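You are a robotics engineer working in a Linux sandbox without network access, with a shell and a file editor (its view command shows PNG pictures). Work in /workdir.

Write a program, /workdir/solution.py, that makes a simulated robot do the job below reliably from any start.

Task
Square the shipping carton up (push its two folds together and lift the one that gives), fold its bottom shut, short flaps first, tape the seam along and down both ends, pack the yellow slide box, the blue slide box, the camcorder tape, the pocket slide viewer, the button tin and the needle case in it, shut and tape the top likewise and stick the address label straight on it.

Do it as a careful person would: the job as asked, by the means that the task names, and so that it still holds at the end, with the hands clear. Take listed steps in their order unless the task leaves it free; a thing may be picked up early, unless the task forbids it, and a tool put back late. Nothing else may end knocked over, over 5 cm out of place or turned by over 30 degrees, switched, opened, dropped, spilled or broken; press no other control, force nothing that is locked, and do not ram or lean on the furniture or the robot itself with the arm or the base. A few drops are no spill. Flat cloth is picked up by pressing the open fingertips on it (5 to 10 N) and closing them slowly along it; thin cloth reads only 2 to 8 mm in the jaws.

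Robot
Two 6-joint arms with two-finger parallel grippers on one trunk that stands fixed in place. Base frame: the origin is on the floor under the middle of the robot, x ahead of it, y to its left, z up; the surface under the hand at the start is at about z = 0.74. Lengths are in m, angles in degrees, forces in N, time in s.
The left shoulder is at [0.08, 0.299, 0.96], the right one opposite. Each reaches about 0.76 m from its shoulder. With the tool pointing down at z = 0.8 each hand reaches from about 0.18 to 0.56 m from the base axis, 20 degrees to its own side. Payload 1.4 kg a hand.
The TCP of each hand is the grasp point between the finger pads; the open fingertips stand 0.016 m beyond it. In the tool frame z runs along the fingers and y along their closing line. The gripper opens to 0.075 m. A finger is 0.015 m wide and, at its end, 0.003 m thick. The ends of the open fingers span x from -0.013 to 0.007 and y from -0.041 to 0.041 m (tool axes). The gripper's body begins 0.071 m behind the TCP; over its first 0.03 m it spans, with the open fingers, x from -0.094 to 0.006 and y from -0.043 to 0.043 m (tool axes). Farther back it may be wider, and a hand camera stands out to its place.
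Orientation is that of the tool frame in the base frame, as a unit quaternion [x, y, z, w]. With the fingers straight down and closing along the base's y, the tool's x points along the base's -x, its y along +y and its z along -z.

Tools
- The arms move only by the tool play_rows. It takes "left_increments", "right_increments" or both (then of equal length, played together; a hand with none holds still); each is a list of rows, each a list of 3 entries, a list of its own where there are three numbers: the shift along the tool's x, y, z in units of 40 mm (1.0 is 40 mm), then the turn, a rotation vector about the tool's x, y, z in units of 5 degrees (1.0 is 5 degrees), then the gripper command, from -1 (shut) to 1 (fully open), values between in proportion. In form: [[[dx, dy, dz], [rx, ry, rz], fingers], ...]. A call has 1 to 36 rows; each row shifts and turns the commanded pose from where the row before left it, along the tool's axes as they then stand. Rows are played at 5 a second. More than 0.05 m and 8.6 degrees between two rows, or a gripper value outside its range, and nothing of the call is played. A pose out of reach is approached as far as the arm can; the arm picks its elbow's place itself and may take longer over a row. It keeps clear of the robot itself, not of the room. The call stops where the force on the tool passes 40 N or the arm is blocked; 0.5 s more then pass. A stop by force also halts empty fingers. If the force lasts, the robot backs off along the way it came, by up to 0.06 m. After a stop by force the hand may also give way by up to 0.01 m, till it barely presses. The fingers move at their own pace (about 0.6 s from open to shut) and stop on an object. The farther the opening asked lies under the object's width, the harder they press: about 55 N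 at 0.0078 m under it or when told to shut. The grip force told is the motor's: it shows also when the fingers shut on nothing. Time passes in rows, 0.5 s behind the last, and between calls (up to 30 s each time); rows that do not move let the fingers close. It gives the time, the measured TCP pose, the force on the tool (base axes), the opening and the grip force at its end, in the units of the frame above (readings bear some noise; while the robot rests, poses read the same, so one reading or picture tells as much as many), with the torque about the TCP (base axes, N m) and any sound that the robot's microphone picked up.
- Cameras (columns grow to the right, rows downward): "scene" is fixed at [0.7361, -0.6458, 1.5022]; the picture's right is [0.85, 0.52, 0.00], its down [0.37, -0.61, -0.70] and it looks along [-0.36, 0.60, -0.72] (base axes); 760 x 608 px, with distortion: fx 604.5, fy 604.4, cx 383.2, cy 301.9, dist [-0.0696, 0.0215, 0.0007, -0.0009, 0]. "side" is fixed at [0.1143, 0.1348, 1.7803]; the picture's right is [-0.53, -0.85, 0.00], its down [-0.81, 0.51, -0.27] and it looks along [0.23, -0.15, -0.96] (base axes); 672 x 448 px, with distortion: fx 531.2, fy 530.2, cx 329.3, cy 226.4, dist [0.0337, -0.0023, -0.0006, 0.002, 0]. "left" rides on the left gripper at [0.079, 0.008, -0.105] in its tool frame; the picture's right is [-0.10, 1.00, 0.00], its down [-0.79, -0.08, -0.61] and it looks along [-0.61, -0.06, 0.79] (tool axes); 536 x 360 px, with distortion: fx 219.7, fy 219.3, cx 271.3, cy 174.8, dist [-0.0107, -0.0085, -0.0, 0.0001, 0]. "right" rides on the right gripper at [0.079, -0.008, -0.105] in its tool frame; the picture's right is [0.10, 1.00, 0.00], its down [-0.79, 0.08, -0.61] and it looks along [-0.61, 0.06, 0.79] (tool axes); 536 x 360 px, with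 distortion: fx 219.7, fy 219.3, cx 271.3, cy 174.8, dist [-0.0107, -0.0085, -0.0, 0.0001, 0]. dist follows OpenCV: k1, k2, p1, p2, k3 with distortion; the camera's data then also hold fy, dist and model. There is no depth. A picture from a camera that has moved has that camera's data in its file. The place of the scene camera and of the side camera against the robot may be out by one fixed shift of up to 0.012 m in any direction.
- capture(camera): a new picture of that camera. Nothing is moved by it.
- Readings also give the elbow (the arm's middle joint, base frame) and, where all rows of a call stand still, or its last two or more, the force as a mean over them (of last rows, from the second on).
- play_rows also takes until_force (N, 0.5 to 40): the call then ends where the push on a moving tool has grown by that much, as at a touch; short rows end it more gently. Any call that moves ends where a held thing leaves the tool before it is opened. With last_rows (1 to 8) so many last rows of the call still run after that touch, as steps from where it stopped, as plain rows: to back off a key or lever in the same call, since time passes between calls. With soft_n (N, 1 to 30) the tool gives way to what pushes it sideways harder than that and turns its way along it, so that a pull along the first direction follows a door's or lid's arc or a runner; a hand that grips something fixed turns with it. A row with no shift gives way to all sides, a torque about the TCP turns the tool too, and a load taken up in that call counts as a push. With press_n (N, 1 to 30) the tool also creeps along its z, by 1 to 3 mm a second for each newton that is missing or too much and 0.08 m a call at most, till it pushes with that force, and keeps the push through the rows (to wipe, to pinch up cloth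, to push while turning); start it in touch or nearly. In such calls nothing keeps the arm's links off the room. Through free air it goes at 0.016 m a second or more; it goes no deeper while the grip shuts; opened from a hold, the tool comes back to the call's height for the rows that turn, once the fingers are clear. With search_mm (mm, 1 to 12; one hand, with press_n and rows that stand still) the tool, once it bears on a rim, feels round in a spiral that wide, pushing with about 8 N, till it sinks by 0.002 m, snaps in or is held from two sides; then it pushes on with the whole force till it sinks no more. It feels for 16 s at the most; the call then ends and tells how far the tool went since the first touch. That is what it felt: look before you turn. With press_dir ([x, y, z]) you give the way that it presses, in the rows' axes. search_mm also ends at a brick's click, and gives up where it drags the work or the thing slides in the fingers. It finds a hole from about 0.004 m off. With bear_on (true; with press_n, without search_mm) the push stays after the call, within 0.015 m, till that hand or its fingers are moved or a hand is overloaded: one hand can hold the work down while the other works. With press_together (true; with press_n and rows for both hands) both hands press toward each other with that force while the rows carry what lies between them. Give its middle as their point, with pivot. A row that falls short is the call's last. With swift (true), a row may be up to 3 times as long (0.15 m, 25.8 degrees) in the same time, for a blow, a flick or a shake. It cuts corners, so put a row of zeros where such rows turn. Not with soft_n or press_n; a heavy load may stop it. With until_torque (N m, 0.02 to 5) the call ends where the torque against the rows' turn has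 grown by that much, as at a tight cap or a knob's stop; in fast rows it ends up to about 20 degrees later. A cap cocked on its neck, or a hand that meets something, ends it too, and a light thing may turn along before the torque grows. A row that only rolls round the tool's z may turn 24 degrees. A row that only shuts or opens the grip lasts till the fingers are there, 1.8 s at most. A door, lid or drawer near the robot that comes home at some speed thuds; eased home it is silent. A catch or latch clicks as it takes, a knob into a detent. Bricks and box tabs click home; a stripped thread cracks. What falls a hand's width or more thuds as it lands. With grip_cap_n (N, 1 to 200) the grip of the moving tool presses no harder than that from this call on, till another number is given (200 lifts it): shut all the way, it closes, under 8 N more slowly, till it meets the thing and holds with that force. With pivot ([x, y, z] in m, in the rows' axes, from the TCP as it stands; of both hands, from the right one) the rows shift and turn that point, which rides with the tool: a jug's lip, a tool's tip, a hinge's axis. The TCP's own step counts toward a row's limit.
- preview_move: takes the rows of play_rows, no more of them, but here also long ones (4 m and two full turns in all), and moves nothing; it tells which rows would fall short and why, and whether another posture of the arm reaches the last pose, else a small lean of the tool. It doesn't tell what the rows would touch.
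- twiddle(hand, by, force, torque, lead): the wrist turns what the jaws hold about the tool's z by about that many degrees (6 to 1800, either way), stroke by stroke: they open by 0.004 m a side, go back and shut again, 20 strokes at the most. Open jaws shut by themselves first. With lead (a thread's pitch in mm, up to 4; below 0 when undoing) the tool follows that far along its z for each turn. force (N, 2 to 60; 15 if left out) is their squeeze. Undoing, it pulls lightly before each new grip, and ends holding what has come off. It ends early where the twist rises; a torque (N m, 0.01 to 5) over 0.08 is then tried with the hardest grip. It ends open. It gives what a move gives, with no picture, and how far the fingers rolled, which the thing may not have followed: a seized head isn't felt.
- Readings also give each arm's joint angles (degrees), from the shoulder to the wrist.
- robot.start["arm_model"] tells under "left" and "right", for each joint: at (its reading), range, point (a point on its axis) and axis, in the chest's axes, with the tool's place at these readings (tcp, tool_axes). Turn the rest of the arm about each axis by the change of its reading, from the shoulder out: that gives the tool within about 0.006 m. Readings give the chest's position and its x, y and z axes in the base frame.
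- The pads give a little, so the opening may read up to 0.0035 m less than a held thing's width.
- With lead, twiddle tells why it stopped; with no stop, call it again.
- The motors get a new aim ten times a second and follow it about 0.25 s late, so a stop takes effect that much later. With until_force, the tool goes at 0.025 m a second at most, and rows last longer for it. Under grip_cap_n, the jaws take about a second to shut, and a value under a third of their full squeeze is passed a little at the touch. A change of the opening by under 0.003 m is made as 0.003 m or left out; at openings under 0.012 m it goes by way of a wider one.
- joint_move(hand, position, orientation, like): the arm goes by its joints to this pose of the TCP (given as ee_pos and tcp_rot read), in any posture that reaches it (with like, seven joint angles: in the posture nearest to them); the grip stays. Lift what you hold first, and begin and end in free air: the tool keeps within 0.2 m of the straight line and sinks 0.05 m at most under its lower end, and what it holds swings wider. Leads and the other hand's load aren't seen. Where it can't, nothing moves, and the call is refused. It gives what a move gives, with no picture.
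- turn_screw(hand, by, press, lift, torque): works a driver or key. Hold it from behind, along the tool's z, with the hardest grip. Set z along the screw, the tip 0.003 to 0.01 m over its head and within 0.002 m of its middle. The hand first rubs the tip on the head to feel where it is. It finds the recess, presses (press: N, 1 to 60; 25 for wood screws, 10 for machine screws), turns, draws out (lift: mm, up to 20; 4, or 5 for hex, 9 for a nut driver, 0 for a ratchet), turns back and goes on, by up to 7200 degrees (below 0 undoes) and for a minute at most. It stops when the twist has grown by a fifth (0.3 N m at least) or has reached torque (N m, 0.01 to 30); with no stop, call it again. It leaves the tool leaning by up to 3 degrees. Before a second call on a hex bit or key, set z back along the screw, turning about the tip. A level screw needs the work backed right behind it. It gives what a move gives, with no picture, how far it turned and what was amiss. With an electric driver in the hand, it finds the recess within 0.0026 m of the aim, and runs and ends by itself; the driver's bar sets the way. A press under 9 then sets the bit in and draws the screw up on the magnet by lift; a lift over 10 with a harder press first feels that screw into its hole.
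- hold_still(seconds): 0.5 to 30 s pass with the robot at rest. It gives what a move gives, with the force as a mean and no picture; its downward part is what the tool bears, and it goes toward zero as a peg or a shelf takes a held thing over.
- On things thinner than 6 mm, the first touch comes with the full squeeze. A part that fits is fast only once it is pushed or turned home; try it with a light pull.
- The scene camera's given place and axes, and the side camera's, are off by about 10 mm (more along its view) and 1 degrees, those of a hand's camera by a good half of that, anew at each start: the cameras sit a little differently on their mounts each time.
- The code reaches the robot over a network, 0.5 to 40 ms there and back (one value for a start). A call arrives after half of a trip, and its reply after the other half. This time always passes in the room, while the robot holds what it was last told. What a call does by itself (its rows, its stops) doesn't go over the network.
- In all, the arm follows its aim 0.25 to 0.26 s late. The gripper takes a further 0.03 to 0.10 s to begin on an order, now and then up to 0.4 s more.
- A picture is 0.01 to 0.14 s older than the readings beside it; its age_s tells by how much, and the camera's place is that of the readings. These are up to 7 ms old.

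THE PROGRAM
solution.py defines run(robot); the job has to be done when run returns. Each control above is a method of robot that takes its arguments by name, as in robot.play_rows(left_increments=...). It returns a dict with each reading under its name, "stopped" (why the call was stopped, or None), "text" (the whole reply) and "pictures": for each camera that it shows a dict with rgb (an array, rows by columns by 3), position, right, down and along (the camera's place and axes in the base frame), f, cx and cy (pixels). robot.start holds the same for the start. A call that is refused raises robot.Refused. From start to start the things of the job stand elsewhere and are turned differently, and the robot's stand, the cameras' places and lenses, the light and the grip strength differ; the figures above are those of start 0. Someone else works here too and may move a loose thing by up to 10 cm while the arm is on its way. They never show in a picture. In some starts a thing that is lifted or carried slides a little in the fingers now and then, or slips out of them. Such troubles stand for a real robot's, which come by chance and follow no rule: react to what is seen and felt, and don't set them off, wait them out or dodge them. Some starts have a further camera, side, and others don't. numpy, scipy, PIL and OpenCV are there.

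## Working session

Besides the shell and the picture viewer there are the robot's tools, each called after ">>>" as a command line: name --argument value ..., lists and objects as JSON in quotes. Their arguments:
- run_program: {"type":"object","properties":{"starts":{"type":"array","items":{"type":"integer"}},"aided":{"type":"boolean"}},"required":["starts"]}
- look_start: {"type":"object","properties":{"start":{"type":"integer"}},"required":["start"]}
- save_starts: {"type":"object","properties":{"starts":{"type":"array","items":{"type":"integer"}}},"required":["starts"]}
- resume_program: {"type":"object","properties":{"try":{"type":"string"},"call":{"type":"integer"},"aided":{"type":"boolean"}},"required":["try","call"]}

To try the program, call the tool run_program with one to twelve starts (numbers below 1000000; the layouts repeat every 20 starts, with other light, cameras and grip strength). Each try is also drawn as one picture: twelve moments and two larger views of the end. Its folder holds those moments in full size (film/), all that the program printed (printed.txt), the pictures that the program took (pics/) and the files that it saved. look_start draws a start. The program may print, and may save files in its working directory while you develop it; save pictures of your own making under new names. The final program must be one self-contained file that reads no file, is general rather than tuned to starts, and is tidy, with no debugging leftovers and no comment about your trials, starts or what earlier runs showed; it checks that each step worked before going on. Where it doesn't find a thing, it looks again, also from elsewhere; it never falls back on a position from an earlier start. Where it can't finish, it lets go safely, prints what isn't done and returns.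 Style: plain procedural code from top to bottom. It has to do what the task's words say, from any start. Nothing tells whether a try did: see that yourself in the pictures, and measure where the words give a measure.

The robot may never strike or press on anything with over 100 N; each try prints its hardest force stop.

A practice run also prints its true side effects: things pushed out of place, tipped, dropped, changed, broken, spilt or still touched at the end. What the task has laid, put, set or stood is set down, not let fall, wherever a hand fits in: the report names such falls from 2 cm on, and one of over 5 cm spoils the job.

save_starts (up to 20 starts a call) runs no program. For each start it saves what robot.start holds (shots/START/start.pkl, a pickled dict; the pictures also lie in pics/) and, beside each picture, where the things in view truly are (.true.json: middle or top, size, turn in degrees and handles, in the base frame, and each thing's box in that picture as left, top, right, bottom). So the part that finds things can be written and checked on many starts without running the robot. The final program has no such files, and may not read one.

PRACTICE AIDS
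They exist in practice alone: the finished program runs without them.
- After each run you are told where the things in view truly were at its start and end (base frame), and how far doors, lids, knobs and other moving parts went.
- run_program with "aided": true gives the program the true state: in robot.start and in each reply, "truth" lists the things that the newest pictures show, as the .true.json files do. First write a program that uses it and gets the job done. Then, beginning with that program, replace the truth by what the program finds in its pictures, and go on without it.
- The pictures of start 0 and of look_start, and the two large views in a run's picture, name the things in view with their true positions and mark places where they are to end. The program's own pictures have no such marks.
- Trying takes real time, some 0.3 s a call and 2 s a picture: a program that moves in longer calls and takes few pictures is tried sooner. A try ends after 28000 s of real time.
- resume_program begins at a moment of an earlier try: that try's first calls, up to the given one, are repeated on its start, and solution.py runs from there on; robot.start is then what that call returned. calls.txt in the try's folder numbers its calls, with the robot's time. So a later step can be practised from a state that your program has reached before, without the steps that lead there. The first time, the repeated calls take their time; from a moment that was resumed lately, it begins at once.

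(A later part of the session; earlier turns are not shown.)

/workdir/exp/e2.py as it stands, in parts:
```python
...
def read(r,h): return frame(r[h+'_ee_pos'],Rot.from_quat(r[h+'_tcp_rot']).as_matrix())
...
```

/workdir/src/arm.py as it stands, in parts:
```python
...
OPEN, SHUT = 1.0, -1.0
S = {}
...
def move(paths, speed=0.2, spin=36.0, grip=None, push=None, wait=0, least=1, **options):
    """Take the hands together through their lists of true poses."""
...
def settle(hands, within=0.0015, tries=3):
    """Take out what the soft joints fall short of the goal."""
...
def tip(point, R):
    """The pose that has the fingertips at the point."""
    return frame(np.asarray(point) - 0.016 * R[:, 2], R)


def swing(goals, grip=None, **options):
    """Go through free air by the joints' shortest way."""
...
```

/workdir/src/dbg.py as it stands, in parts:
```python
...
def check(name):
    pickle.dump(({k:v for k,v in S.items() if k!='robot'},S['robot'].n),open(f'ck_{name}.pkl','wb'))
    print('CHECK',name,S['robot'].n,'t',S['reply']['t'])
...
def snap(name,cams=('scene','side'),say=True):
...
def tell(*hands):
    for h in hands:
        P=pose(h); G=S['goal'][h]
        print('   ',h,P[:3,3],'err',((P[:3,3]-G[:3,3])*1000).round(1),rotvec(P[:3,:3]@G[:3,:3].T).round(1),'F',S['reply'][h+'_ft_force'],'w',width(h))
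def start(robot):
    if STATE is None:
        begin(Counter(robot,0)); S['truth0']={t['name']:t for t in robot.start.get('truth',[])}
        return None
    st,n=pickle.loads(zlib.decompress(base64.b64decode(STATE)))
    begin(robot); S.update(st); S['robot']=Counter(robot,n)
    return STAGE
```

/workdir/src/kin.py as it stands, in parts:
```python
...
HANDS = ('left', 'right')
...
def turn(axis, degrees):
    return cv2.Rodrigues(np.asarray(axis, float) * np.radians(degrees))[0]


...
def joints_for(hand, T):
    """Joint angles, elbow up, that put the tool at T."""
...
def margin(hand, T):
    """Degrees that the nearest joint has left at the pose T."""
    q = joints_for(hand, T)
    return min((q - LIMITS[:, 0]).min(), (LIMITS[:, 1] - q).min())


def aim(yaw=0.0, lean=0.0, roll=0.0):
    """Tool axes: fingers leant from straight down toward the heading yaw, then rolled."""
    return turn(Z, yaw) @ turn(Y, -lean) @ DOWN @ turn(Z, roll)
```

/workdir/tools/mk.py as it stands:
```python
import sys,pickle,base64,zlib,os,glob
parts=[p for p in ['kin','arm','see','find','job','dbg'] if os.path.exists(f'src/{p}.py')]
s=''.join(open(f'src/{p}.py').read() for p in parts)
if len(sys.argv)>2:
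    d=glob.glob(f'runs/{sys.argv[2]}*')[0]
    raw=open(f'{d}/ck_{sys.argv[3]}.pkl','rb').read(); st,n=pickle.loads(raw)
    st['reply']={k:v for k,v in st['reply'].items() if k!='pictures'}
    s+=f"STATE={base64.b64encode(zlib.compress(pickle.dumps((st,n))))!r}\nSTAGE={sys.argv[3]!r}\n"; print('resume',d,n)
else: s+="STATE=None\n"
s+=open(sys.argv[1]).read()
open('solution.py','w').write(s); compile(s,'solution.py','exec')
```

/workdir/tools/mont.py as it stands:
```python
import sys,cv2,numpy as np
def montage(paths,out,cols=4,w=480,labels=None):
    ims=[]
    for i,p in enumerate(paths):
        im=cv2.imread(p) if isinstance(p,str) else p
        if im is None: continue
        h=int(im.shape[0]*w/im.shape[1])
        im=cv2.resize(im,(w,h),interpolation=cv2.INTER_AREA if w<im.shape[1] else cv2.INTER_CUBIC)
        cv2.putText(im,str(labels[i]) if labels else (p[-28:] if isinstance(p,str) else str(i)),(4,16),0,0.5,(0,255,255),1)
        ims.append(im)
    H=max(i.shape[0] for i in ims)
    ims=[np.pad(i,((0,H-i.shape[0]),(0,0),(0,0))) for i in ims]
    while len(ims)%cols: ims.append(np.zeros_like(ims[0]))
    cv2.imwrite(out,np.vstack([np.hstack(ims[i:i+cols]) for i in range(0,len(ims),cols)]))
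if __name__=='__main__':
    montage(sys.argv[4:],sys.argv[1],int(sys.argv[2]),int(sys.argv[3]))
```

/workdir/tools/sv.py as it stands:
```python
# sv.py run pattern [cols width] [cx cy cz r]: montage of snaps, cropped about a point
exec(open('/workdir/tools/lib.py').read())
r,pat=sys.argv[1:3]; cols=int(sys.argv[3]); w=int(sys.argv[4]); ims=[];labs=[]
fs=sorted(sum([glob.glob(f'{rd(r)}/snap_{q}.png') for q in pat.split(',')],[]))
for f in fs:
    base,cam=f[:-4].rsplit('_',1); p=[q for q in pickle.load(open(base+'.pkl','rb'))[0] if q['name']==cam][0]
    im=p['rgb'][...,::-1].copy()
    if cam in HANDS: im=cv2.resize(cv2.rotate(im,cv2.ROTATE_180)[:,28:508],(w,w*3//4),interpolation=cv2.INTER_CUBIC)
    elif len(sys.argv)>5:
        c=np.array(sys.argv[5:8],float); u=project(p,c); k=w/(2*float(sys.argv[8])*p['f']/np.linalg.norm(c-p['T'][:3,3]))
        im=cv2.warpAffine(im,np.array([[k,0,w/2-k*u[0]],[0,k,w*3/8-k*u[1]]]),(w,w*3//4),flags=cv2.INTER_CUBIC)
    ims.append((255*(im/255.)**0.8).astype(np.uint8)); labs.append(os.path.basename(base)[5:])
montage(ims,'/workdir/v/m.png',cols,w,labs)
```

View /workdir/start0/pics/000_scene.png

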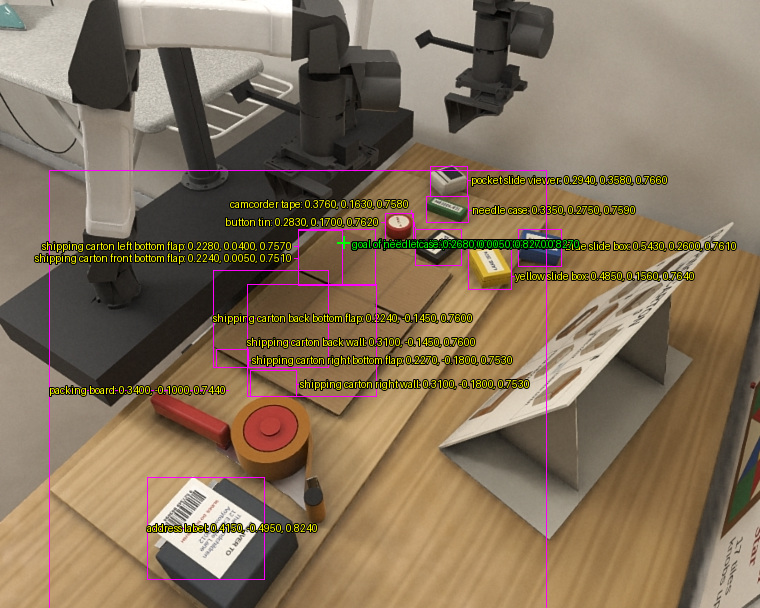

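```bash
cd /workdir && cat exp/e4.py exp/e5.py && python3 -c "
import json,glob
f=glob.glob('shots/14/pics/*scene*.true.json')[0]
d=json.load(open(f))
for t in (d if isinstance(d,list) else d.get('things',d)): print(t)
"; cat runs/006_start14/printed.txt | tail -50
```

```text
def run(robot):
    if start(robot) is None:
        pics=survey(); pickle.dump((pics,S['mount']),open('survey.pkl','wb'))
        print(calibrate(pics))
        print(S['offset'],{h:S['mount'][h][:3,3] for h in HANDS})
        check('cal')
    cx,cy,_=S['truth0']['shipping carton']['centre']
    x=cx-0.015
    RL=turn(X,-5)@aim(0,8); RR=turn(X,15)@aim(0,8)
    swing({'left':tip([x,cy+0.122,0.83],RL),'right':tip([x,cy-0.272,0.83],RR)},grip={'left':SHUT,'right':SHUT})
    snap('above',['left','right'])
    for z in (0.765,0.757,0.753,0.749,0.745,0.741,0.737):
        move({'left':tip([x,cy+0.122,z],RL),'right':tip([x,cy-0.272,z],RR)},speed=0.08); print(z); tell('left','right')
    move({'left':tip([x,cy+0.114,0.749],RL),'right':tip([x,cy-0.272,0.752],RR)},speed=0.08)
    check('down')
    for d in (0.0,0.01,0.02,0.03,0.04):
        move({'left':tip([x,cy+0.114-d/2,0.749],RL),'right':tip([x,cy-0.262+d/2,0.752],RR)},speed=0.03); snap('push',['scene']); tell('left','right')
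    for a in (5,10,20,30,45,60,75,90):
        c,s=np.cos(np.radians(a)),np.sin(np.radians(a)); k=0.02*max(0,1-a/60)
        move({'left':tip([x,cy+0.114-k,0.749],turn(X,-a/90*25)@RL),'right':tip([x,cy-0.112-0.15*c+k,0.752+0.143*s],turn(X,a/90*25)@RR)},speed=0.04); snap('lift%d'%a,['scene']); tell('left','right')
    check('sq')
def run(robot):
    start(robot)
    cx,cy,_=S['truth0']['shipping carton']['centre']
    x=cx-0.03
    RL=turn(X,-42)@aim(0,3); RR=turn(X,15)@aim(0,3)
    move({'left':tip([x,cy+0.145,0.753],turn(X,-30)@aim(0,3)),'right':tip([x,cy-0.27,0.752],RR)},speed=0.08)
    move({'right':tip([x,cy-0.235,0.752],RR)},speed=0.04)
    T=snap('slid',['scene']); cy=T['shipping carton']['centre'][1]
    RR=turn(X,40)@aim(0,3)
    for z in (0.7525,0.754,0.7555,0.757,0.7585):
        move({'left':tip([x,cy+0.118,0.7515],RL),'right':tip([x,cy-0.268,z],RR)},speed=0.05,least=3); settle(HANDS,0.001,2); tell(*HANDS)
        move({'left':tip([x,cy+0.111,0.7515],RL),'right':tip([x,cy-0.261,z],RR)},speed=0.02)
        for F in (10,25):
            move({h:S['goal'][h] for h in HANDS},push={'left':[0,-F,-1],'right':[0,F,1]},least=4)
            T=snap('push',['scene']); tell(*HANDS)
            a=T['shipping carton left wall']['now']
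            if a>4: break
        if a>4: break
        move({h:S['goal'][h] for h in HANDS},least=4)
    check('sq')
{'name': 'shipping carton', 'centre': [0.313, 0.042, 0.751], 'size': [0.22, 0.096, 0.004], 'yaw': -90.0, 'tilt': 0, 'foot_top_z': [0.749, 0.752], 'box': [391, 305, 494, 352]}
{'name': 'yellow slide box', 'centre': [0.533, 0.291, 0.762], 'size': [0.075, 0.054, 0.03], 'yaw': 116.0, 'tilt': 10, 'foot_top_z': [0.74, 0.784], 'box': [456, 458, 510, 503]}
{'name': 'shipping carton inside', 'top': [0.271, 0.042, 0.827], 'size': [0.208, 0.138], 'yaw': -90.0}
{'name': 'blue slide box', 'centre': [0.485, 0.381, 0.764], 'size': [0.075, 0.054, 0.03], 'yaw': 169.0, 'tilt': 0, 'foot_top_z': [0.749, 0.779], 'box': [519, 456, 582, 521]}
{'name': 'camcorder tape', 'centre': [0.336, 0.228, 0.758], 'size': [0.075, 0.053, 0.018], 'yaw': 0.0, 'tilt': 0, 'foot_top_z': [0.749, 0.767], 'box': [485, 336, 535, 389]}
{'name': 'pocket slide viewer', 'centre': [0.231, 0.227, 0.766], 'size': [0.056, 0.06, 0.034], 'yaw': -90.0, 'tilt': 0, 'foot_top_z': [0.749, 0.783], 'box': [518, 308, 557, 338]}
{'name': 'button tin', 'centre': [0.268, 0.307, 0.762], 'size': [0.054, 0.054, 0.026], 'yaw': -74.0, 'tilt': 0, 'foot_top_z': [0.749, 0.775], 'box': [555, 338, 590, 373]}
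{'name': 'needle case', 'centre': [0.345, 0.374, 0.759], 'size': [0.08, 0.03, 0.02], 'yaw': 103.0, 'tilt': 0, 'foot_top_z': [0.749, 0.769], 'box': [560, 395, 615, 433]}
{'name': 'address label', 'centre': [0.421, -0.457, 0.824], 'size': [0.076, 0.114, 0.0], 'yaw': -90.0, 'tilt': 0, 'foot_top_z': [0.823, 0.825], 'box': [139, 162, 211, 218]}
{'name': 'shipping carton back bottom flap', 'centre': [0.227, -0.108, 0.76], 'handles': [[0.198, -0.144, 0.76]], 'moves': 'turns', 'axis': [0.01, -1.0, 0.0], 'pivot': [0.266, -0.108, 0.76], 'now': 0.0, 'shut_open': [90.0, 0.0], 'box': [329, 190, 444, 267]}
{'name': 'shipping carton back wall', 'centre': [0.314, -0.107, 0.76], 'moves': 'turns', 'axis': [-1.0, -0.01, 0.0], 'pivot': [0.315, -0.217, 0.758], 'now': 178.0, 'shut_open': [90.0, 0.0], 'box': [296, 214, 424, 306]}
{'name': 'shipping carton front bottom flap', 'centre': [0.226, 0.042, 0.751], 'handles': [[0.196, 0.077, 0.751]], 'moves': 'turns', 'axis': [-0.01, 1.0, 0.0], 'pivot': [0.264, 0.042, 0.751], 'now': 0.0, 'shut_open': [90.0, 0.0], 'box': [422, 241, 512, 308]}
{'name': 'packing board', 'centre': [0.343, -0.062, 0.744], 'size': [0.92, 0.36, 0.009], 'yaw': -90.0, 'tilt': 0, 'foot_top_z': [0.74, 0.749], 'box': [128, 128, 642, 507]}
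{'name': 'shipping carton left bottom flap', 'centre': [0.23, 0.077, 0.757], 'handles': [[0.2, 0.053, 0.758]], 'moves': 'turns', 'axis': [0.01, -1.0, 0.03], 'pivot': [0.268, 0.077, 0.757], 'now': 0.0, 'shut_open': [90.0, 0.0], 'box': [423, 242, 512, 310]}
{'name': 'shipping carton left wall', 'centre': [0.312, 0.078, 0.757], 'moves': 'turns', 'axis': [-1.0, -0.01, 0.0], 'pivot': [0.313, 0.003, 0.758], 'now': 2.0, 'shut_open': [90.0, 0.0], 'box': [394, 269, 493, 349]}
{'name': 'shipping carton right bottom flap', 'centre': [0.232, -0.143, 0.753], 'handles': [[0.202, -0.119, 0.753]], 'moves': 'turns', 'axis': [-0.01, 1.0, -0.03], 'pivot': [0.27, -0.143, 0.753], 'now': -0.0, 'shut_open': [90.0, 0.0]}
0 slid [0.321, 0.064, 0.751] -91.0 0 rw=2 rbf=0 lw=2 lbf=0 bw=178 bbf=0 fbf=0
  TXT 68 right hand out of reach, approached as far as the arm can: row 1 (row 1: the arm would meet the robot's body; short by 0.013 m and 3.0 degrees)
    left [0.285 0.193 0.763] err [3.1 0.1 0.1] [-0.  -0.2  0.4] F [0.1, 0.5, -0.6] w 0.0
    right [ 0.291 -0.21   0.773] err [8.6 4.  7.9] [ 1.8 -2.5  0.8] F [-0.3, 1.8, 15.3] w 0.0
1 push [0.317, 0.044, 0.751] -89.0 0 rbf=0 rw=2 lw=2 bbf=0 lbf=0 bw=178 fbf=0
    left [0.279 0.165 0.778] err [ -3.1 -21.   14.1] [-6.7  1.1 -0.9] F [-0.2, 0.2, -0.8] w 0.0
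    right [ 0.281 -0.188  0.777] err [-1.4 19.2 12.5] [ 6.2  0.3 -0.1] F [-0.7, 0.1, 4.6] w 0.0
2 push [0.317, 0.044, 0.751] -89.0 0 rbf=0 bbf=0 lw=2 lbf=0 rw=2 bw=178 fbf=0
    left [0.272 0.136 0.807] err [-10.4 -49.6  43.3] [-18.2   3.6  -2.3] F [0.5, 1.2, -1.0] w 0.0
    right [ 0.26  -0.158  0.803] err [-22.1  49.   37.9] [17.5  7.  -0.1] F [0.0, -0.6, 1.4] w 0.0
    left [0.283 0.192 0.763] err [ 0.5 -0.3 -0.7] [ 0.1 -0.1  0.2] F [0.9, -0.7, 1.5] w 0.0
    right [ 0.28  -0.213  0.769] err [-2.5  1.6  2.6] [ 0.6  1.  -0.3] F [-2.4, 1.6, 4.6] w 0.0
3 push [0.309, 0.036, 0.751] -82.0 0 rbf=0 rw=2 bbf=0 lw=2 bw=178 lbf=0 ltf=0
    left [0.274 0.169 0.772] err [ -8.1 -16.4   9. ] [-5.1  1.5 -0.5] F [1.6, 0.5, 1.4] w 0.0
    right [ 0.286 -0.197  0.774] err [3.5 9.9 8.2] [ 2.7 -1.4  0.3] F [0.8, -1.8, 1.0] w 0.0
4 push [0.308, 0.036, 0.751] -82.0 0 rbf=0 bbf=0 rw=2 lw=2 bw=178 lbf=0 fbf=0
    left [0.266 0.14  0.801] err [-16.5 -45.6  37.4] [-16.6   4.1  -2. ] F [0.2, 0.7, 1.5] w 0.0
    right [ 0.277 -0.165  0.801] err [-5.1 41.8 34.6] [14.6  0.7  1.3] F [-0.2, -0.5, 0.5] w 0.0
    left [0.284 0.194 0.763] err [ 2.3  1.4 -0.7] [ 0.1 -0.7  0.1] F [1.8, 1.3, 0.9] w 0.0
    right [ 0.289 -0.216  0.77 ] err [ 7.  -1.4  2. ] [-0.3 -2.   0.5] F [0.7, -1.5, 14.9] w 0.0
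5 push [0.314, 0.034, 0.754] -86.0 2 rbf=0 rw=2 bbf=0 lw=2 bw=178 lbf=0 ltf=0
    left [0.279 0.169 0.776] err [ -3.6 -17.1  12.2] [-5.7  0.1 -0.9] F [0.5, 0.6, -0.3] w 0.0
    right [ 0.275 -0.194  0.771] err [-6.8 13.1  3.4] [3.7 1.3 0.1] F [0.4, 0.1, 0.3] w 0.0
6 push [0.315, 0.035, 0.751] -86.0 0 rbf=0 bbf=0 rw=2 lw=2 bw=178 lbf=0 fbf=0
    left [0.268 0.138 0.804] err [-13.9 -47.5  40.9] [-17.2   3.2  -2.5] F [0.0, -0.5, -0.6] w 0.0
    right [ 0.263 -0.164  0.796] err [-18.9  43.6  28.6] [15.1  5.2  0.7] F [0.4, 0.5, 0.5] w 0.0
    left [0.284 0.194 0.763] err [ 1.4  1.4 -0.7] [ 0.2 -0.1  0. ] F [0.1, -0.5, 0.8] w 0.0
    right [ 0.281 -0.217  0.77 ] err [-0.8 -2.4  0.6] [-0.6  0.5 -0.1] F [0.4, -0.1, 4.8] w 0.0
7 push [0.316, 0.022, 0.751] -83.0 0 rbf=0 bbf=0 rw=2 bw=178 lw=2 lbf=0 ltf=0
    left [0.275 0.168 0.776] err [ -7.1 -17.2  12.2] [-6.3  1.6 -0.3] F [0.4, -0.6, 1.8] w 0.0
    right [ 0.282 -0.197  0.776] err [ 0.  10.5  6.5] [ 2.6 -1.4  0.9] F [-0.5, -0.5, 0.8] w 0.0
8 push [0.316, 0.022, 0.751] -83.0 0 rbf=0 bbf=0 rw=2 bw=178 lw=2 lbf=0 fbf=0
    left [0.267 0.14  0.805] err [-15.6 -46.   41.2] [-17.8   4.2  -2. ] F [0.5, 0.6, -0.4] w 0.0
    right [ 0.271 -0.164  0.801] err [-10.9  43.   32. ] [14.6  1.7  1.8] F [-1.2, -0.3, 0.3] w 0.0
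    left [0.285 0.194 0.763] err [ 3.   1.4 -0.8] [ 0.1 -0.7  0.2] F [2.1, 0.0, 0.8] w 0.0
    right [ 0.286 -0.216  0.77 ] err [ 4.  -1.6 -0.4] [-0.5 -1.2  0.2] F [-2.4, 0.5, 10.0] w 0.0
9 push [0.319, 0.018, 0.751] -85.0 0 rbf=0 bbf=0 rw=2 bw=178 lw=2 lbf=0
    left [0.276 0.168 0.774] err [ -6.  -17.6  10.9] [-5.1  0.8 -0.6] F [0.1, 1.1, -0.1] w 0.0
    right [ 0.275 -0.194  0.775] err [-6.9 13.4  4.2] [3.9 1.1 0.5] F [0.1, -0.4, 0.4] w 0.0
10 push [0.319, 0.018, 0.751] -85.0 0 rbf=0 bbf=0 bw=178 rw=2 lw=2 lbf=0 fbf=0
    left [0.266 0.14  0.803] err [-15.9 -45.9  39.5] [-16.6   3.8  -2.2] F [0.0, -0.2, 0.8] w 0.0
    right [ 0.264 -0.162  0.803] err [-17.9  45.4  32.1] [15.7  4.6  1.2] F [0.3, -0.3, -0.4] w 0.0
CHECK sq 110 t 136.4
```

```bash
cd /workdir && ls v runs/005_start14 runs/006_start14 | head -120
```

```text
runs/005_start14:
calls.txt
ck_cal.pkl
ck_down.pkl
ck_sq.pkl
film
film.png
pics
printed.txt
snap_00_above.pkl
snap_00_above_left.png
snap_00_above_right.png
snap_01_push.pkl
snap_01_push_scene.png
snap_02_push.pkl
snap_02_push_scene.png
snap_03_push.pkl
snap_03_push_scene.png
snap_04_push.pkl
snap_04_push_scene.png
snap_05_push.pkl
snap_05_push_scene.png
snap_06_lift5.pkl
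snap_06_lift5_scene.png
snap_07_lift10.pkl
snap_07_lift10_scene.png
snap_08_lift20.pkl
snap_08_lift20_scene.png
snap_09_lift30.pkl
snap_09_lift30_scene.png
snap_10_lift45.pkl
snap_10_lift45_scene.png
snap_11_lift60.pkl
snap_11_lift60_scene.png
snap_12_lift75.pkl
snap_12_lift75_scene.png
snap_13_lift90.pkl
snap_13_lift90_scene.png
solution.py
survey.pkl

runs/006_start14:
calls.txt
ck_sq.pkl
film
film.png
pics
printed.txt
snap_00_slid.pkl
snap_00_slid_scene.png
snap_01_push.pkl
snap_01_push_scene.png
snap_02_push.pkl
snap_02_push_scene.png
snap_03_push.pkl
snap_03_push_scene.png
snap_04_push.pkl
snap_04_push_scene.png
snap_05_push.pkl
snap_05_push_scene.png
snap_06_push.pkl
snap_06_push_scene.png
snap_07_push.pkl
snap_07_push_scene.png
snap_08_push.pkl
snap_08_push_scene.png
snap_09_push.pkl
snap_09_push_scene.png
snap_10_push.pkl
snap_10_push_scene.png
solution.py

v:
003_start0_sfm.pkl
003_start1_sfm.pkl
003_start5_sfm.pkl
m.png
m2.png
med_left.png
med_right.png
```

```bash
cd /workdir && cat runs/005_start14/printed.txt | tail -62; python3 tools/sv.py 005 '*push_scene,*lift*_scene' 4 400 0.31 -0.03 0.8 0.3
```

```text
0.765
    left [0.294 0.167 0.78 ] err [-1.4  1.4 -0.9] [-0.1  0.3  0.2] F [0.1, 0.6, 0.8] w 0.0
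    right [ 0.293 -0.235  0.779] err [-2.7 -1.  -1.6] [-0.1  0.5 -0.1] F [0.1, -0.3, 0.8] w 0.0
0.757
    left [0.294 0.166 0.771] err [-1.5  1.  -1.9] [0.  0.3 0.1] F [0.2, -0.3, 0.5] w 0.0
    right [ 0.293 -0.235  0.771] err [-3.3 -1.1 -1.7] [-0.1  0.5 -0.1] F [0.0, -0.6, 0.7] w 0.0
0.753
    left [0.294 0.166 0.768] err [-1.7  1.  -1.3] [-0.   0.2  0.1] F [0.0, 0.0, 0.1] w 0.0
    right [ 0.293 -0.234  0.767] err [-3.1 -0.4 -1.6] [-0.1  0.6 -0.1] F [0.7, -0.2, 0.6] w 0.0
0.749
    left [0.294 0.167 0.766] err [-1.3  1.7  1.2] [-0.   0.2  0.3] F [0.3, 2.2, 5.7] w 0.0
    right [ 0.293 -0.234  0.765] err [-3.2 -0.2  0.7] [-0.1  0.5 -0.1] F [-1.4, -0.8, 4.1] w 0.0
0.745
    left [0.294 0.166 0.766] err [-1.6  0.9  4.8] [-0.   0.2  0.1] F [-1.5, 1.4, 8.0] w 0.0
    right [ 0.293 -0.235  0.765] err [-3.  -0.6  4.6] [-0.1  0.5 -0.1] F [-1.5, -2.1, 10.1] w 0.0
0.741
    left [0.294 0.167 0.765] err [-1.8  1.1  8.7] [0.  0.3 0.1] F [-1.7, 2.1, 12.0] w 0.0
    right [ 0.293 -0.234  0.765] err [-2.9 -0.4  8.4] [ 0.   0.6 -0.2] F [-2.0, -4.0, 16.5] w 0.0
0.737
    left [0.294 0.166 0.765] err [-1.8  1.  12.3] [-0.   0.2  0.1] F [-1.9, 3.8, 17.8] w 0.0
    right [ 0.293 -0.235  0.764] err [-2.9 -0.8 12.2] [ 0.6  0.8 -0.6] F [-3.4, -6.4, 21.9] w 0.0
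CHECK down 62 t 94.1
1 push [0.313, 0.04, 0.751] -90.0 0 lw=2 rw=2 rbf=0 lbf=0 bw=178 ltf=0
    left [0.294 0.159 0.769] err [-1.6  1.9  3.9] [0.1 0.1 0. ] F [-0.3, 0.2, -0.2] w 0.0
    right [ 0.295 -0.224  0.767] err [-0.9  0.3  0. ] [0.5 0.3 0. ] F [-0.5, -0.8, -0.7] w 0.0
2 push [0.313, 0.039, 0.751] -90.0 0 lw=2 rw=2 rbf=0 lbf=0 bw=178 ltf=0
    left [0.294 0.159 0.768] err [-1.3  6.3  3. ] [1.2 0.2 0.4] F [-1.9, 4.1, 2.0] w 0.0
    right [ 0.296 -0.224  0.767] err [-0.2 -4.8 -0.8] [-0.6  0.1 -0.2] F [-1.0, -1.7, -1.3] w 0.0
3 push [0.313, 0.039, 0.751] -89.0 0 lw=2 rw=2 rbf=0 lbf=0 bw=178 ltf=0
    left [0.294 0.158 0.766] err [-1.7 10.8  1.5] [2.2 0.3 0.2] F [-1.0, 3.4, 2.4] w 0.0
    right [ 0.295 -0.223  0.766] err [-0.4 -9.2 -1.6] [-1.9  0.  -0.3] F [-0.7, -2.7, 1.2] w 0.0
4 push [0.313, 0.039, 0.751] -89.0 0 lw=2 rw=2 rbf=0 lbf=0 bw=178 ltf=0
    left [0.294 0.158 0.766] err [-1.8 15.3  1.2] [3.2 0.4 0.2] F [-0.7, 5.0, 5.2] w 0.0
    right [ 0.295 -0.223  0.765] err [ -0.4 -13.7  -2.2] [-3.1 -0.1 -0.4] F [-1.4, -5.7, 2.9] w 0.0
5 push [0.313, 0.039, 0.751] -89.0 0 lw=2 rw=2 rbf=0 lbf=0 bw=178 ltf=0
    left [0.294 0.157 0.766] err [-1.7 19.7  1.5] [4.3 0.3 0.2] F [-1.4, 7.7, 5.6] w 0.0
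    right [ 0.296 -0.222  0.765] err [ -0.2 -18.1  -2.1] [-4.3 -0.2 -0.5] F [-1.4, -6.7, 5.8] w 0.0
6 lift5 [0.312, 0.039, 0.754] -90.0 1 lw=2 rw=2 rbf=0 lbf=0 bw=178 ltf=0
    left [0.294 0.158 0.766] err [-1.3 18.3  1.7] [4.2 0.1 0.1] F [1.5, 2.8, 6.4] w 0.0
    right [ 0.293 -0.222  0.775] err [ -2.4 -16.8  -5.1] [-4.6  0.2 -0.4] F [-0.3, -1.9, -1.9] w 0.0
7 lift10 [0.313, 0.04, 0.758] -89.0 3 lw=2 rw=2 rbf=0 lbf=0 bw=178 ltf=0
    left [0.294 0.159 0.766] err [-1.5 17.1  1.7] [ 3.8 -0.   0.5] F [-0.5, 2.9, 3.5] w 0.0
    right [ 0.295 -0.222  0.787] err [ -1.  -16.4  -4.5] [-4.2  0.4 -0.6] F [0.3, -2.2, -2.5] w 0.0
8 lift20 [0.313, 0.04, 0.764] -89.0 7 lw=2 rw=2 rbf=0 lbf=0 bw=178 ltf=0
    left [0.295 0.16  0.766] err [-1.2 14.   1.7] [ 3.2 -0.1  0.6] F [1.5, 1.7, 6.6] w 0.0
    right [ 0.296 -0.22   0.81 ] err [  0.  -17.1  -5.6] [-4.3  0.  -0.6] F [-0.5, -3.5, -0.8] w 0.0
9 lift30 [0.313, 0.041, 0.771] -89.0 10 lw=2 rw=2 rbf=0 lbf=0 bw=178 ltf=0 bbf=0
    left [0.294 0.161 0.766] err [-1.4 11.1  1.6] [2.4 0.2 0.3] F [1.2, 2.5, 5.6] w 0.0
    right [ 0.296 -0.217  0.831] err [  0.7 -20.4  -6.7] [-5.4 -0.1 -1. ] F [0.0, -4.6, -0.6] w 0.0
10 lift45 [0.314, 0.048, 0.779] -89.0 15 lw=2 rw=2 rbf=0 lbf=0 bw=178 ltf=0 bbf=0
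    left [0.295 0.167 0.766] err [-0.3 11.6  1.9] [ 2.3 -0.   0.6] F [0.8, 4.3, 4.2] w 0.0
    right [ 0.298 -0.205  0.858] err [  1.9 -27.   -9.3] [-7.4 -0.5 -1.6] F [1.1, -8.2, 0.5] w 0.0
11 lift60 [0.316, 0.058, 0.785] -89.0 18 lw=2 rw=2 rbf=0 lbf=0 bw=178 ltf=0 bbf=0
    left [0.296 0.175 0.766] err [ 0.6 13.6  2.1] [ 2.9 -0.   1.2] F [1.2, 6.3, 7.7] w 0.0
    right [ 0.299 -0.192  0.877] err [  3.7 -38.6 -12.8] [-10.2  -0.7  -2.2] F [0.4, -11.8, 1.6] w 0.0
12 lift75 [0.318, 0.069, 0.786] -89.0 18 lw=2 rw=2 rbf=0 lbf=0 bw=178 ltf=0 bbf=0
    left [0.298 0.187 0.765] err [ 1.8 23.7  1.7] [5.1 0.2 2. ] F [0.2, 11.4, 17.8] w 0.0
    right [ 0.301 -0.177  0.882] err [  5.4 -59.  -20.7] [-15.3  -1.3  -4.1] F [-1.1, -21.7, 4.9] w 0.0
13 lift90 [0.321, 0.078, 0.783] -88.0 17 lw=2 rw=2 rbf=0 lbf=0 bw=178 ltf=0 bbf=0
    left [0.299 0.196 0.765] err [ 2.8 32.2  1.9] [7.  0.1 2.8] F [-2.2, 16.5, 22.6] w 0.0
    right [ 0.306 -0.169  0.872] err [ 10.4 -88.4 -34.7] [-22.8  -1.5  -7. ] F [0.5, -28.7, 8.7] w 0.0
CHECK sq 88 t 109.2
```

View /workdir/v/m.png

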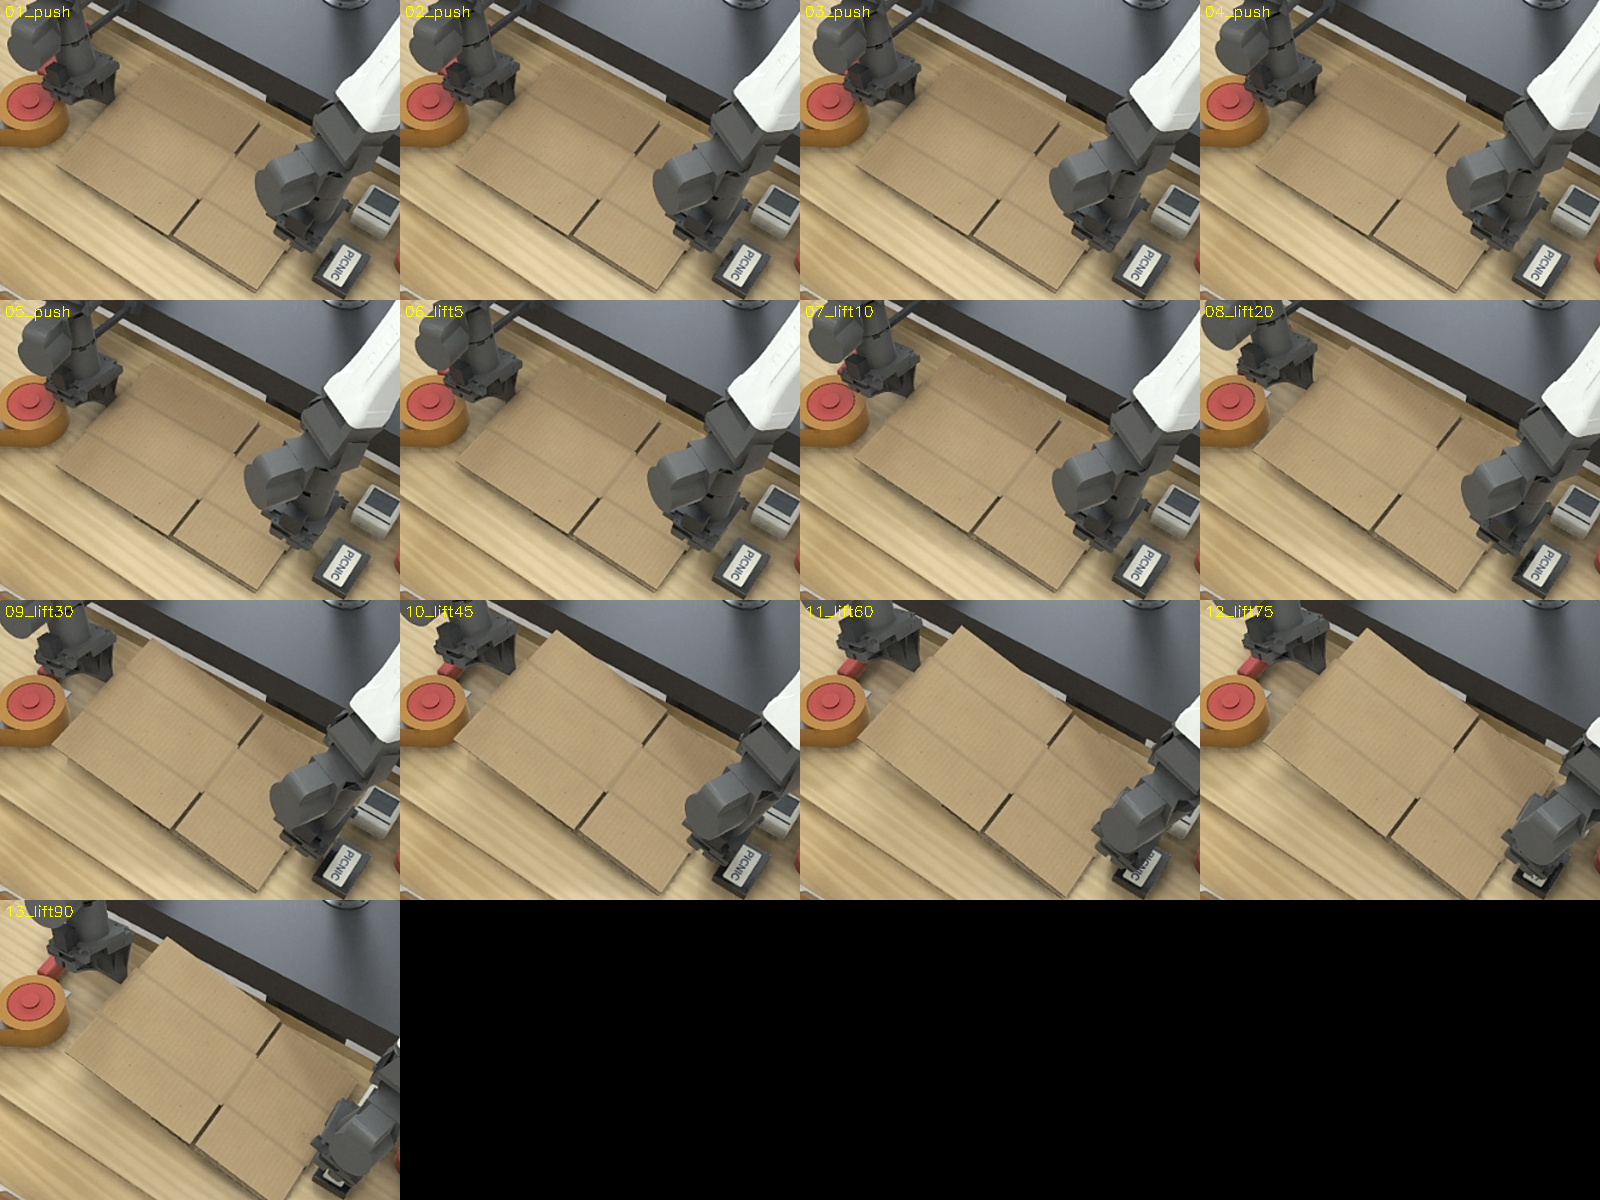

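```bash
cd /workdir && cat > exp/e6.py <<'E'
def run(robot):
    start(robot)
    S.setdefault('push',{h:np.zeros(3) for h in HANDS}); S.setdefault('load',{h:(np.zeros(3),np.zeros(3)) for h in HANDS})
    cx,cy,_=S['truth0']['shipping carton']['centre']
    RL=aim(0,-4); RR=turn(X,15)@aim(0,3)
    xr=cx+0.04; yl=cy-0.02
    def L(x,z): return tip([x+0.006,yl,z],RL)
    swing({'left':L(cx+0.135,0.80),'right':tip([xr,cy-0.272,0.83],RR)},grip={'left':SHUT,'right':SHUT})
    move({'left':L(cx+0.135,0.7565),'right':tip([xr,cy-0.272,0.752],RR)},speed=0.08); settle(HANDS,0.001); tell(*HANDS)
    snap('a',['left','scene'])
    move({'left':L(cx+0.115,0.7565)},speed=0.02); tell('left')
    snap('b',['left','scene'])
    move({'left':L(cx+0.115,0.7525)},speed=0.02,push={'left':[0,0,-15]},least=5); tell('left')
    snap('c',['left','scene'])
    check('pin')
    for a in (2,5,10,20,30):
        c,s=np.cos(np.radians(a)),np.sin(np.radians(a))
        move({'right':tip([xr,cy-0.113-0.15*c,0.747+0.15*s],RR)},speed=0.04,push={'right':[0,3,0]},least=4); snap('lift%d'%a,['scene']); tell('left','right')
    check('open')
    for a in (20,10,2):
        c,s=np.cos(np.radians(a)),np.sin(np.radians(a))
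        move({'right':tip([xr,cy-0.12-0.15*c,0.747+0.15*s],RR)},speed=0.04,least=4); snap('back%d'%a,['scene']); tell('right')
E
python3 tools/mk.py exp/e6.py 005 cal
```

```text
resume runs/005_start14 51
```

>>> resume_program --try "005_start14" --call 51 --aided true

```text
start 14: the program crashed; ended at 67 s after 0 calls; force stops 0; side effects: none; picture: runs/007_start14/film.png
truly, at the start (base frame, m): shipping carton middle [0.313, 0.042, 0.751], turned -90.0 degrees; yellow slide box middle [0.533, 0.291, 0.762], turned 116.0 degrees; shipping carton inside top [0.271, 0.042, 0.827], turned -90.0 degrees; blue slide box middle [0.485, 0.381, 0.764], turned 169.0 degrees; camcorder tape middle [0.336, 0.228, 0.758], turned 0.0 degrees; pocket slide viewer middle [0.231, 0.227, 0.766], turned -90.0 degrees; button tin middle [0.268, 0.307, 0.762], turned -74.0 degrees; needle case middle [0.345, 0.374, 0.759], turned 103.0 degrees; address label middle [0.421, -0.457, 0.824], turned -90.0 degrees; shipping carton back bottom flap middle [0.227, -0.108, 0.76], turned to 0.0 degrees (shut 90.0, open 0.0); shipping carton back wall middle [0.314, -0.107, 0.76], turned to 178.0 degrees (shut 90.0, open 0.0); shipping carton front bottom flap middle [0.226, 0.042, 0.751], turned to 0.0 degrees (shut 90.0, open 0.0); packing board middle [0.343, -0.062, 0.744], turned -90.0 degrees; shipping carton left bottom flap middle [0.23, 0.077, 0.757], turned to 0.0 degrees (shut 90.0, open 0.0); shipping carton left wall middle [0.312, 0.078, 0.757], turned to 2.0 degrees (shut 90.0, open 0.0); shipping carton right bottom flap middle [0.232, -0.143, 0.753], turned to -0.0 degrees (shut 90.0, open 0.0)
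truly, at the end (base frame, m): shipping carton middle [0.313, 0.042, 0.751], turned -90.0 degrees; yellow slide box middle [0.533, 0.291, 0.762], turned 116.0 degrees; shipping carton inside top [0.271, 0.042, 0.827], turned -90.0 degrees; blue slide box middle [0.485, 0.381, 0.764], turned 169.0 degrees; camcorder tape middle [0.336, 0.228, 0.758], turned 0.0 degrees; pocket slide viewer middle [0.231, 0.227, 0.766], turned -90.0 degrees; button tin middle [0.268, 0.307, 0.762], turned -74.0 degrees; needle case middle [0.345, 0.374, 0.759], turned 103.0 degrees; address label middle [0.421, -0.457, 0.824], turned -90.0 degrees; red tape gun middle [0.354, -0.315, 0.778], turned 5.0 degrees; shipping carton right bottom flap middle [0.232, -0.143, 0.753], turned to -0.0 degrees (shut 90.0, open 0.0); shipping carton right wall middle [0.314, -0.143, 0.753], turned to 2.0 degrees (shut 90.0, open 0.0); shipping carton back bottom flap middle [0.227, -0.108, 0.76], turned to 0.0 degrees (shut 90.0, open 0.0); shipping carton back wall middle [0.314, -0.107, 0.76], turned to 178.0 degrees (shut 90.0, open 0.0); label feeder middle [0.447, -0.457, 0.786], turned -90.0 degrees; shipping carton right top flap middle [0.396, -0.142, 0.753], turned to -0.0 degrees (shut 90.0, open 0.0)
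truly, parts that move: shipping carton back bottom flap turns from 90 (shut) to 0 (open) degrees: 0 at the start, 0 to 0 on the way, 0 at the end; shipping carton back wall turns from 90 (shut) to 0 (open) degrees: 178 at the start, 178 to 178 on the way, 178 at the end; shipping carton front bottom flap turns from 90 (shut) to 0 (open) degrees: 0 at the start, 0 to 0 on the way, 0 at the end; shipping carton left bottom flap turns from 90 (shut) to 0 (open) degrees: 0 at the start, 0 to 0 on the way, 0 at the end; shipping carton left wall turns from 90 (shut) to 0 (open) degrees: 2 at the start, 2 to 2 on the way, 2 at the end; shipping carton right bottom flap turns from 90 (shut) to 0 (open) degrees: -0 at the start, -0 to -0 on the way, -0 at the end; shipping carton right wall turns from 90 (shut) to 0 (open) degrees: 2 at the start, 2 to 2 on the way, 2 at the end; shipping carton left top flap turns from 90 (shut) to 0 (open) degrees: 0 at the start, 0 to 0 on the way, 0 at the end
Traceback (most recent call last):
  File "solution.py", line 517, in run
    swing({'left':L(cx+0.135,0.80),'right':tip([xr,cy-0.272,0.83],RR)},grip={'left':SHUT,'right':SHUT})
    ~~~~~^^^^^^^^^^^^^^^^^^^^^^^^^^^^^^^^^^^^^^^^^^^^^^^^^^^^^^^^^^^^^^^^^^^^^^^^^^^^^^^^^^^^^^^^^^^^^^
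  File "solution.py", line 275, in swing
    return move({h: [forward(h, q) for q in np.linspace(a, b, count + 1)[1:]] for h, (a, b) in paths.items()},
  File "solution.py", line 213, in move
    raise Failed(f'the {h} arm cannot reach a pose on its way (joints {q.round()})')
<run_path>.Failed: the left arm cannot reach a pose on its way (joints [-32.  80. -76.  90.  -2. -32.])
```

```bash
cd /workdir && cat > /tmp/r.py <<'E'
exec(open('/workdir/tools/lib.py').read())
for z in (0.755,0.80,0.85,0.92,1.0,1.05,1.1):
    s='tip z %.3f: '%z
    for lean in (-15,0,15,30,45,60,75,90):
        ok=[r for r in np.arange(0.0,0.9,0.005) if margin('left',tip([0.06+r,0.3,z],aim(0,lean)))>3]
        s+=' %d:[%s]'%(lean,'%.2f %.2f'%(ok[0],ok[-1]) if ok else '    -    ')
    print(s)
st=pickle.load(open('/workdir/shots/0/start.pkl','rb'))
print(st['arm_model']['left'])
import json
for i in range(20):
    T={}
    for f in glob.glob(f'/workdir/shots/{i}/pics/*.true.json'):
        for t in json.load(open(f)): T[t['name']]=t
    c=np.array(T['shipping carton']['centre'])
    print(i,c[:2],' '.join('%s(%.0f,%.0f,%d%s)'%(n[:3],T[n]['centre'][0]*1000,(T[n]['centre'][1]-c[1])*1000,T[n]['yaw']%180,' t%d'%T[n]['tilt'] if T[n]['tilt'] else '') for n in ['yellow slide box','blue slide box','camcorder tape','pocket slide viewer','button tin','needle case'] if n in T))
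E
python3 /tmp/r.py
```

```text
tip z 0.755:  -15:[0.01 0.42] 0:[0.06 0.48] 15:[0.13 0.56] 30:[0.21 0.62] 45:[0.27 0.68] 60:[0.34 0.73] 75:[0.49 0.76] 90:[0.61 0.77]
tip z 0.800:  -15:[0.00 0.40] 0:[0.00 0.48] 15:[0.03 0.55] 30:[0.17 0.61] 45:[0.26 0.68] 60:[0.32 0.73] 75:[0.45 0.77] 90:[0.59 0.78]
tip z 0.850:  -15:[0.00 0.38] 0:[0.00 0.47] 15:[0.01 0.54] 30:[0.07 0.60] 45:[0.15 0.67] 60:[0.30 0.73] 75:[0.36 0.77] 90:[0.56 0.79]
tip z 0.920:  -15:[0.03 0.30] 0:[0.04 0.42] 15:[0.04 0.51] 30:[0.06 0.58] 45:[0.12 0.65] 60:[0.19 0.71] 75:[0.33 0.77] 90:[0.47 0.79]
tip z 1.000:  -15:[    -    ] 0:[0.17 0.28] 15:[0.10 0.45] 30:[0.07 0.54] 45:[0.10 0.61] 60:[0.14 0.69] 75:[0.21 0.74] 90:[0.33 0.78]
tip z 1.050:  -15:[    -    ] 0:[    -    ] 15:[0.18 0.36] 30:[0.11 0.50] 45:[0.10 0.58] 60:[0.14 0.67] 75:[0.18 0.73] 90:[0.24 0.77]
tip z 1.100:  -15:[    -    ] 0:[    -    ] 15:[    -    ] 30:[0.18 0.44] 45:[0.10 0.55] 60:[0.14 0.63] 75:[0.17 0.70] 90:[0.21 0.76]
{'at': [2.21, 12.4, 0.0, 94.12, 73.48, 90.4, 1.51], 'range': [[-148.0, 173.0], [-88.0, 118.0], [0.0, 0.0], [2.0, 175.0], [-88.0, 88.0], [2.0, 178.0], [-118.0, 118.0]], 'point': [[0.06, 0.3, -0.0409], [0.08, 0.2992, 0.0], [0.08, 0.2992, 0.0], [0.1366, 0.297, 0.2578], [0.3884, 0.2873, 0.2457], [0.4278, 0.2858, 0.1717], [0.3884, 0.2876, 0.1364]], 'axis': [[0.0, 0.0, -1.0], [0.0386, 0.9993, 0.0], [0.0, 0.0, 0.0], [0.0386, 0.9993, 0.0], [0.0386, 0.9993, 0.0], [0.9993, -0.0386, 0.0001], [-0.0003, -0.007, 1.0]], 'slides': [False, False, False, False, False, False, False], 'tcp': [0.3444, 0.289, 0.0054], 'tool_axes': [[-0.9999, 0.0123, -0.0002], [0.0123, 0.9999, 0.007], [0.0003, 0.007, -1.0]]}Traceback (most recent call last):
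  File "/tmp/r.py", line 14, in <module>
    for t in json.load(open(f)): T[t['name']]=t
                                   ~^^^^^^^^
TypeError: string indices must be integers, not 'str'
```

```bash
cd /workdir && cat >> tools/lib.py <<'E'
def truth_of(i):
    T={}
    for f in glob.glob(f'/workdir/shots/{i}/pics/*.true.json'):
        d=json.load(open(f))
        for t in (d if isinstance(d,list) else d['things']): T[t['name']]=t
    return T
E
cat > /tmp/r.py <<'E'
exec(open('/workdir/tools/lib.py').read())
for i in range(20):
    T=truth_of(i)
    c=np.array(T['shipping carton']['centre'])
    print(i,c[:2],' '.join('%s(%.0f,%.0f,%d%s)'%(n[:3],T[n]['centre'][0]*1000,(T[n]['centre'][1]-c[1])*1000,T[n]['yaw']%180,' t%d'%T[n]['tilt'] if T[n]['tilt'] else '') for n in ['yellow slide box','blue slide box','camcorder tape','pocket slide viewer','button tin','needle case'] if n in T))
E
python3 /tmp/r.py; python3 -c "
import json,glob
d=json.load(open(glob.glob('/workdir/shots/14/pics/*scene*.true.json')[0])); print({k:v for k,v in d.items() if k!='things'})"
```

```text
0 [0.31  0.005] yel(485,151,136) blu(543,255,21 t8) cam(376,158,81) poc(294,353,151) but(283,165,133) nee(335,270,0)
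1 [0.305 0.116] yel(440,185,0) blu(470,299,69) cam(330,185,0) poc(225,185,90) but(225,273,90) nee(314,312,149)
2 [0.31  0.105] yel(478,58,179) blu(504,211,136) cam(379,187,14) poc(230,185,90) but(230,273,90) nee(336,321,26)
3 [0.309 0.099] yel(529,289,100 t12) blu(446,162,154) cam(331,186,1) poc(245,169,86) but(224,272,91) nee(319,333,115)
4 [0.31  0.155] yel(486,22,144) blu(474,351,155) cam(343,258,58) poc(230,185,90) but(254,298,85) nee(290,371,1 t19)
5 [0.319 0.183] yel(465,209,36) blu(486,330,94) cam(328,160,45) poc(241,185,89) but(241,273,89) nee(329,329,168)
6 [0.308 0.104] yel(425,160,59) blu(525,317,90 t17) cam(333,185,0) poc(228,184,90) but(228,272,90) nee(330,301,157)
7 [0.311 0.124] yel(489,153,142) blu(529,329,179 t11) cam(371,191,130) poc(263,264,94) but(249,352,178) nee(335,350,88)
8 [ 0.314 -0.102] yel(517,219,14) blu(434,370,163 t10) cam(327,343,96) poc(238,186,89) but(254,271,1) nee(334,180,13)
9 [0.31 0.06] yel(472,161,79) blu(510,323,71) cam(323,180,172) poc(232,186,89) but(234,274,89) nee(332,349,59)
10 [0.308 0.083] yel(495,-104,118) blu(485,32,94) cam(235,371,84 t9) poc(224,184,91) but(223,272,91) nee(330,298,10)
11 [0.313 0.074] yel(489,340,72) blu(545,164,119 t8) cam(347,163,135) poc(233,186,90) but(233,274,90) nee(339,323,39)
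12 [0.309 0.173] yel(477,235,123) blu(510,346,108) cam(368,159,106) poc(231,186,89) but(252,336,133) nee(337,339,117)
13 [0.306 0.021] yel(526,154,8 t10) blu(524,254,153 t9) cam(263,158,164) poc(246,359,45 t13) but(307,258,104) nee(344,339,149)
14 [0.313 0.042] yel(533,249,116 t10) blu(485,339,169) cam(336,186,0) poc(231,185,90) but(268,265,106) nee(345,332,103)
15 [0.31  0.005] yel(445,185,0) blu(448,297,134) cam(353,150,174) poc(265,171,80) but(285,354,49) nee(335,270,0)
16 [0.315 0.114] yel(500,113,98) blu(513,313,10) cam(369,186,25) poc(236,186,90) but(374,343,146) nee(278,347,24)
17 [0.306 0.115] yel(535,177,37 t8) blu(487,320,167) cam(346,203,168) poc(243,178,177) but(272,290,160) nee(308,372,1 t18)
18 [0.315 0.006] yel(522,182,88) blu(515,284,116) cam(375,335,83) poc(234,185,90) but(233,273,90) nee(275,367,94 t10)
19 [0.31  0.005] yel(498,303,119) blu(541,179,89 t11) cam(339,148,3) poc(248,177,104) but(268,354,63) nee(352,321,105)
{'time_s': 0.0}
```

```bash
cd /workdir && cat > /tmp/r.py <<'E'
exec(open('/workdir/tools/lib.py').read())
for y in (0.02,0.05,0.08):
  for yaw in (0,20,40):
    for lean in (0,3):
        print(y,yaw,lean,joints_for('left',tip([0.454,y,0.78],aim(yaw,lean))))
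E
python3 /tmp/r.py; sed -i 's/RL=aim(0,-4)/RL=aim(10,0)/; s/yl=cy-0.02/yl=cy+0.01/' exp/e6.py; python3 tools/mk.py exp/e6.py 005 cal
```

```text
0.02 0 0 [-32.59   69.956 -52.971  73.016   0.    -32.59 ]
0.02 0 3 [-33.168  64.701 -43.07   65.857   1.641 -33.133]
0.02 20 0 [-31.325  65.24  -43.672  68.432   0.    -51.325]
0.02 20 3 [-32.177  62.046 -37.908  64.021   2.369 -52.139]
0.02 40 0 [-30.478  60.516 -34.477  63.962   0.    -70.478]
0.02 40 3 [-31.529  59.02  -32.071  62.1     2.845 -71.506]
0.05 0 0 [-29.717  63.232 -39.748  66.516   0.    -29.717]
0.05 0 3 [-30.266  59.249 -32.496  60.655   1.512 -30.232]
0.05 20 0 [-28.355  60.018 -33.516  63.498   0.    -48.355]
0.05 20 3 [-29.197  57.237 -28.647  59.449   2.27  -49.158]
0.05 40 0 [-27.402  56.257 -26.303  60.046   0.    -67.402]
0.05 40 3 [-28.464  54.75  -23.924  58.071   2.79  -68.437]
0.08 0 0 [-26.67   58.635 -30.854  62.219   0.    -26.67 ]
0.08 0 3 [-27.182  55.128 -24.624  56.827   1.37  -27.15 ]
0.08 20 0 [-25.21   56.099 -26.002  59.903   0.    -45.21 ]
0.08 20 3 [-26.033  53.478 -21.511  55.949   2.159 -45.994]
0.08 40 0 [-24.144  52.884 -19.911  57.027   0.    -64.144]
0.08 40 3 [-25.21   51.319 -17.465  54.887   2.723 -65.18 ]
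resume runs/005_start14 51
```

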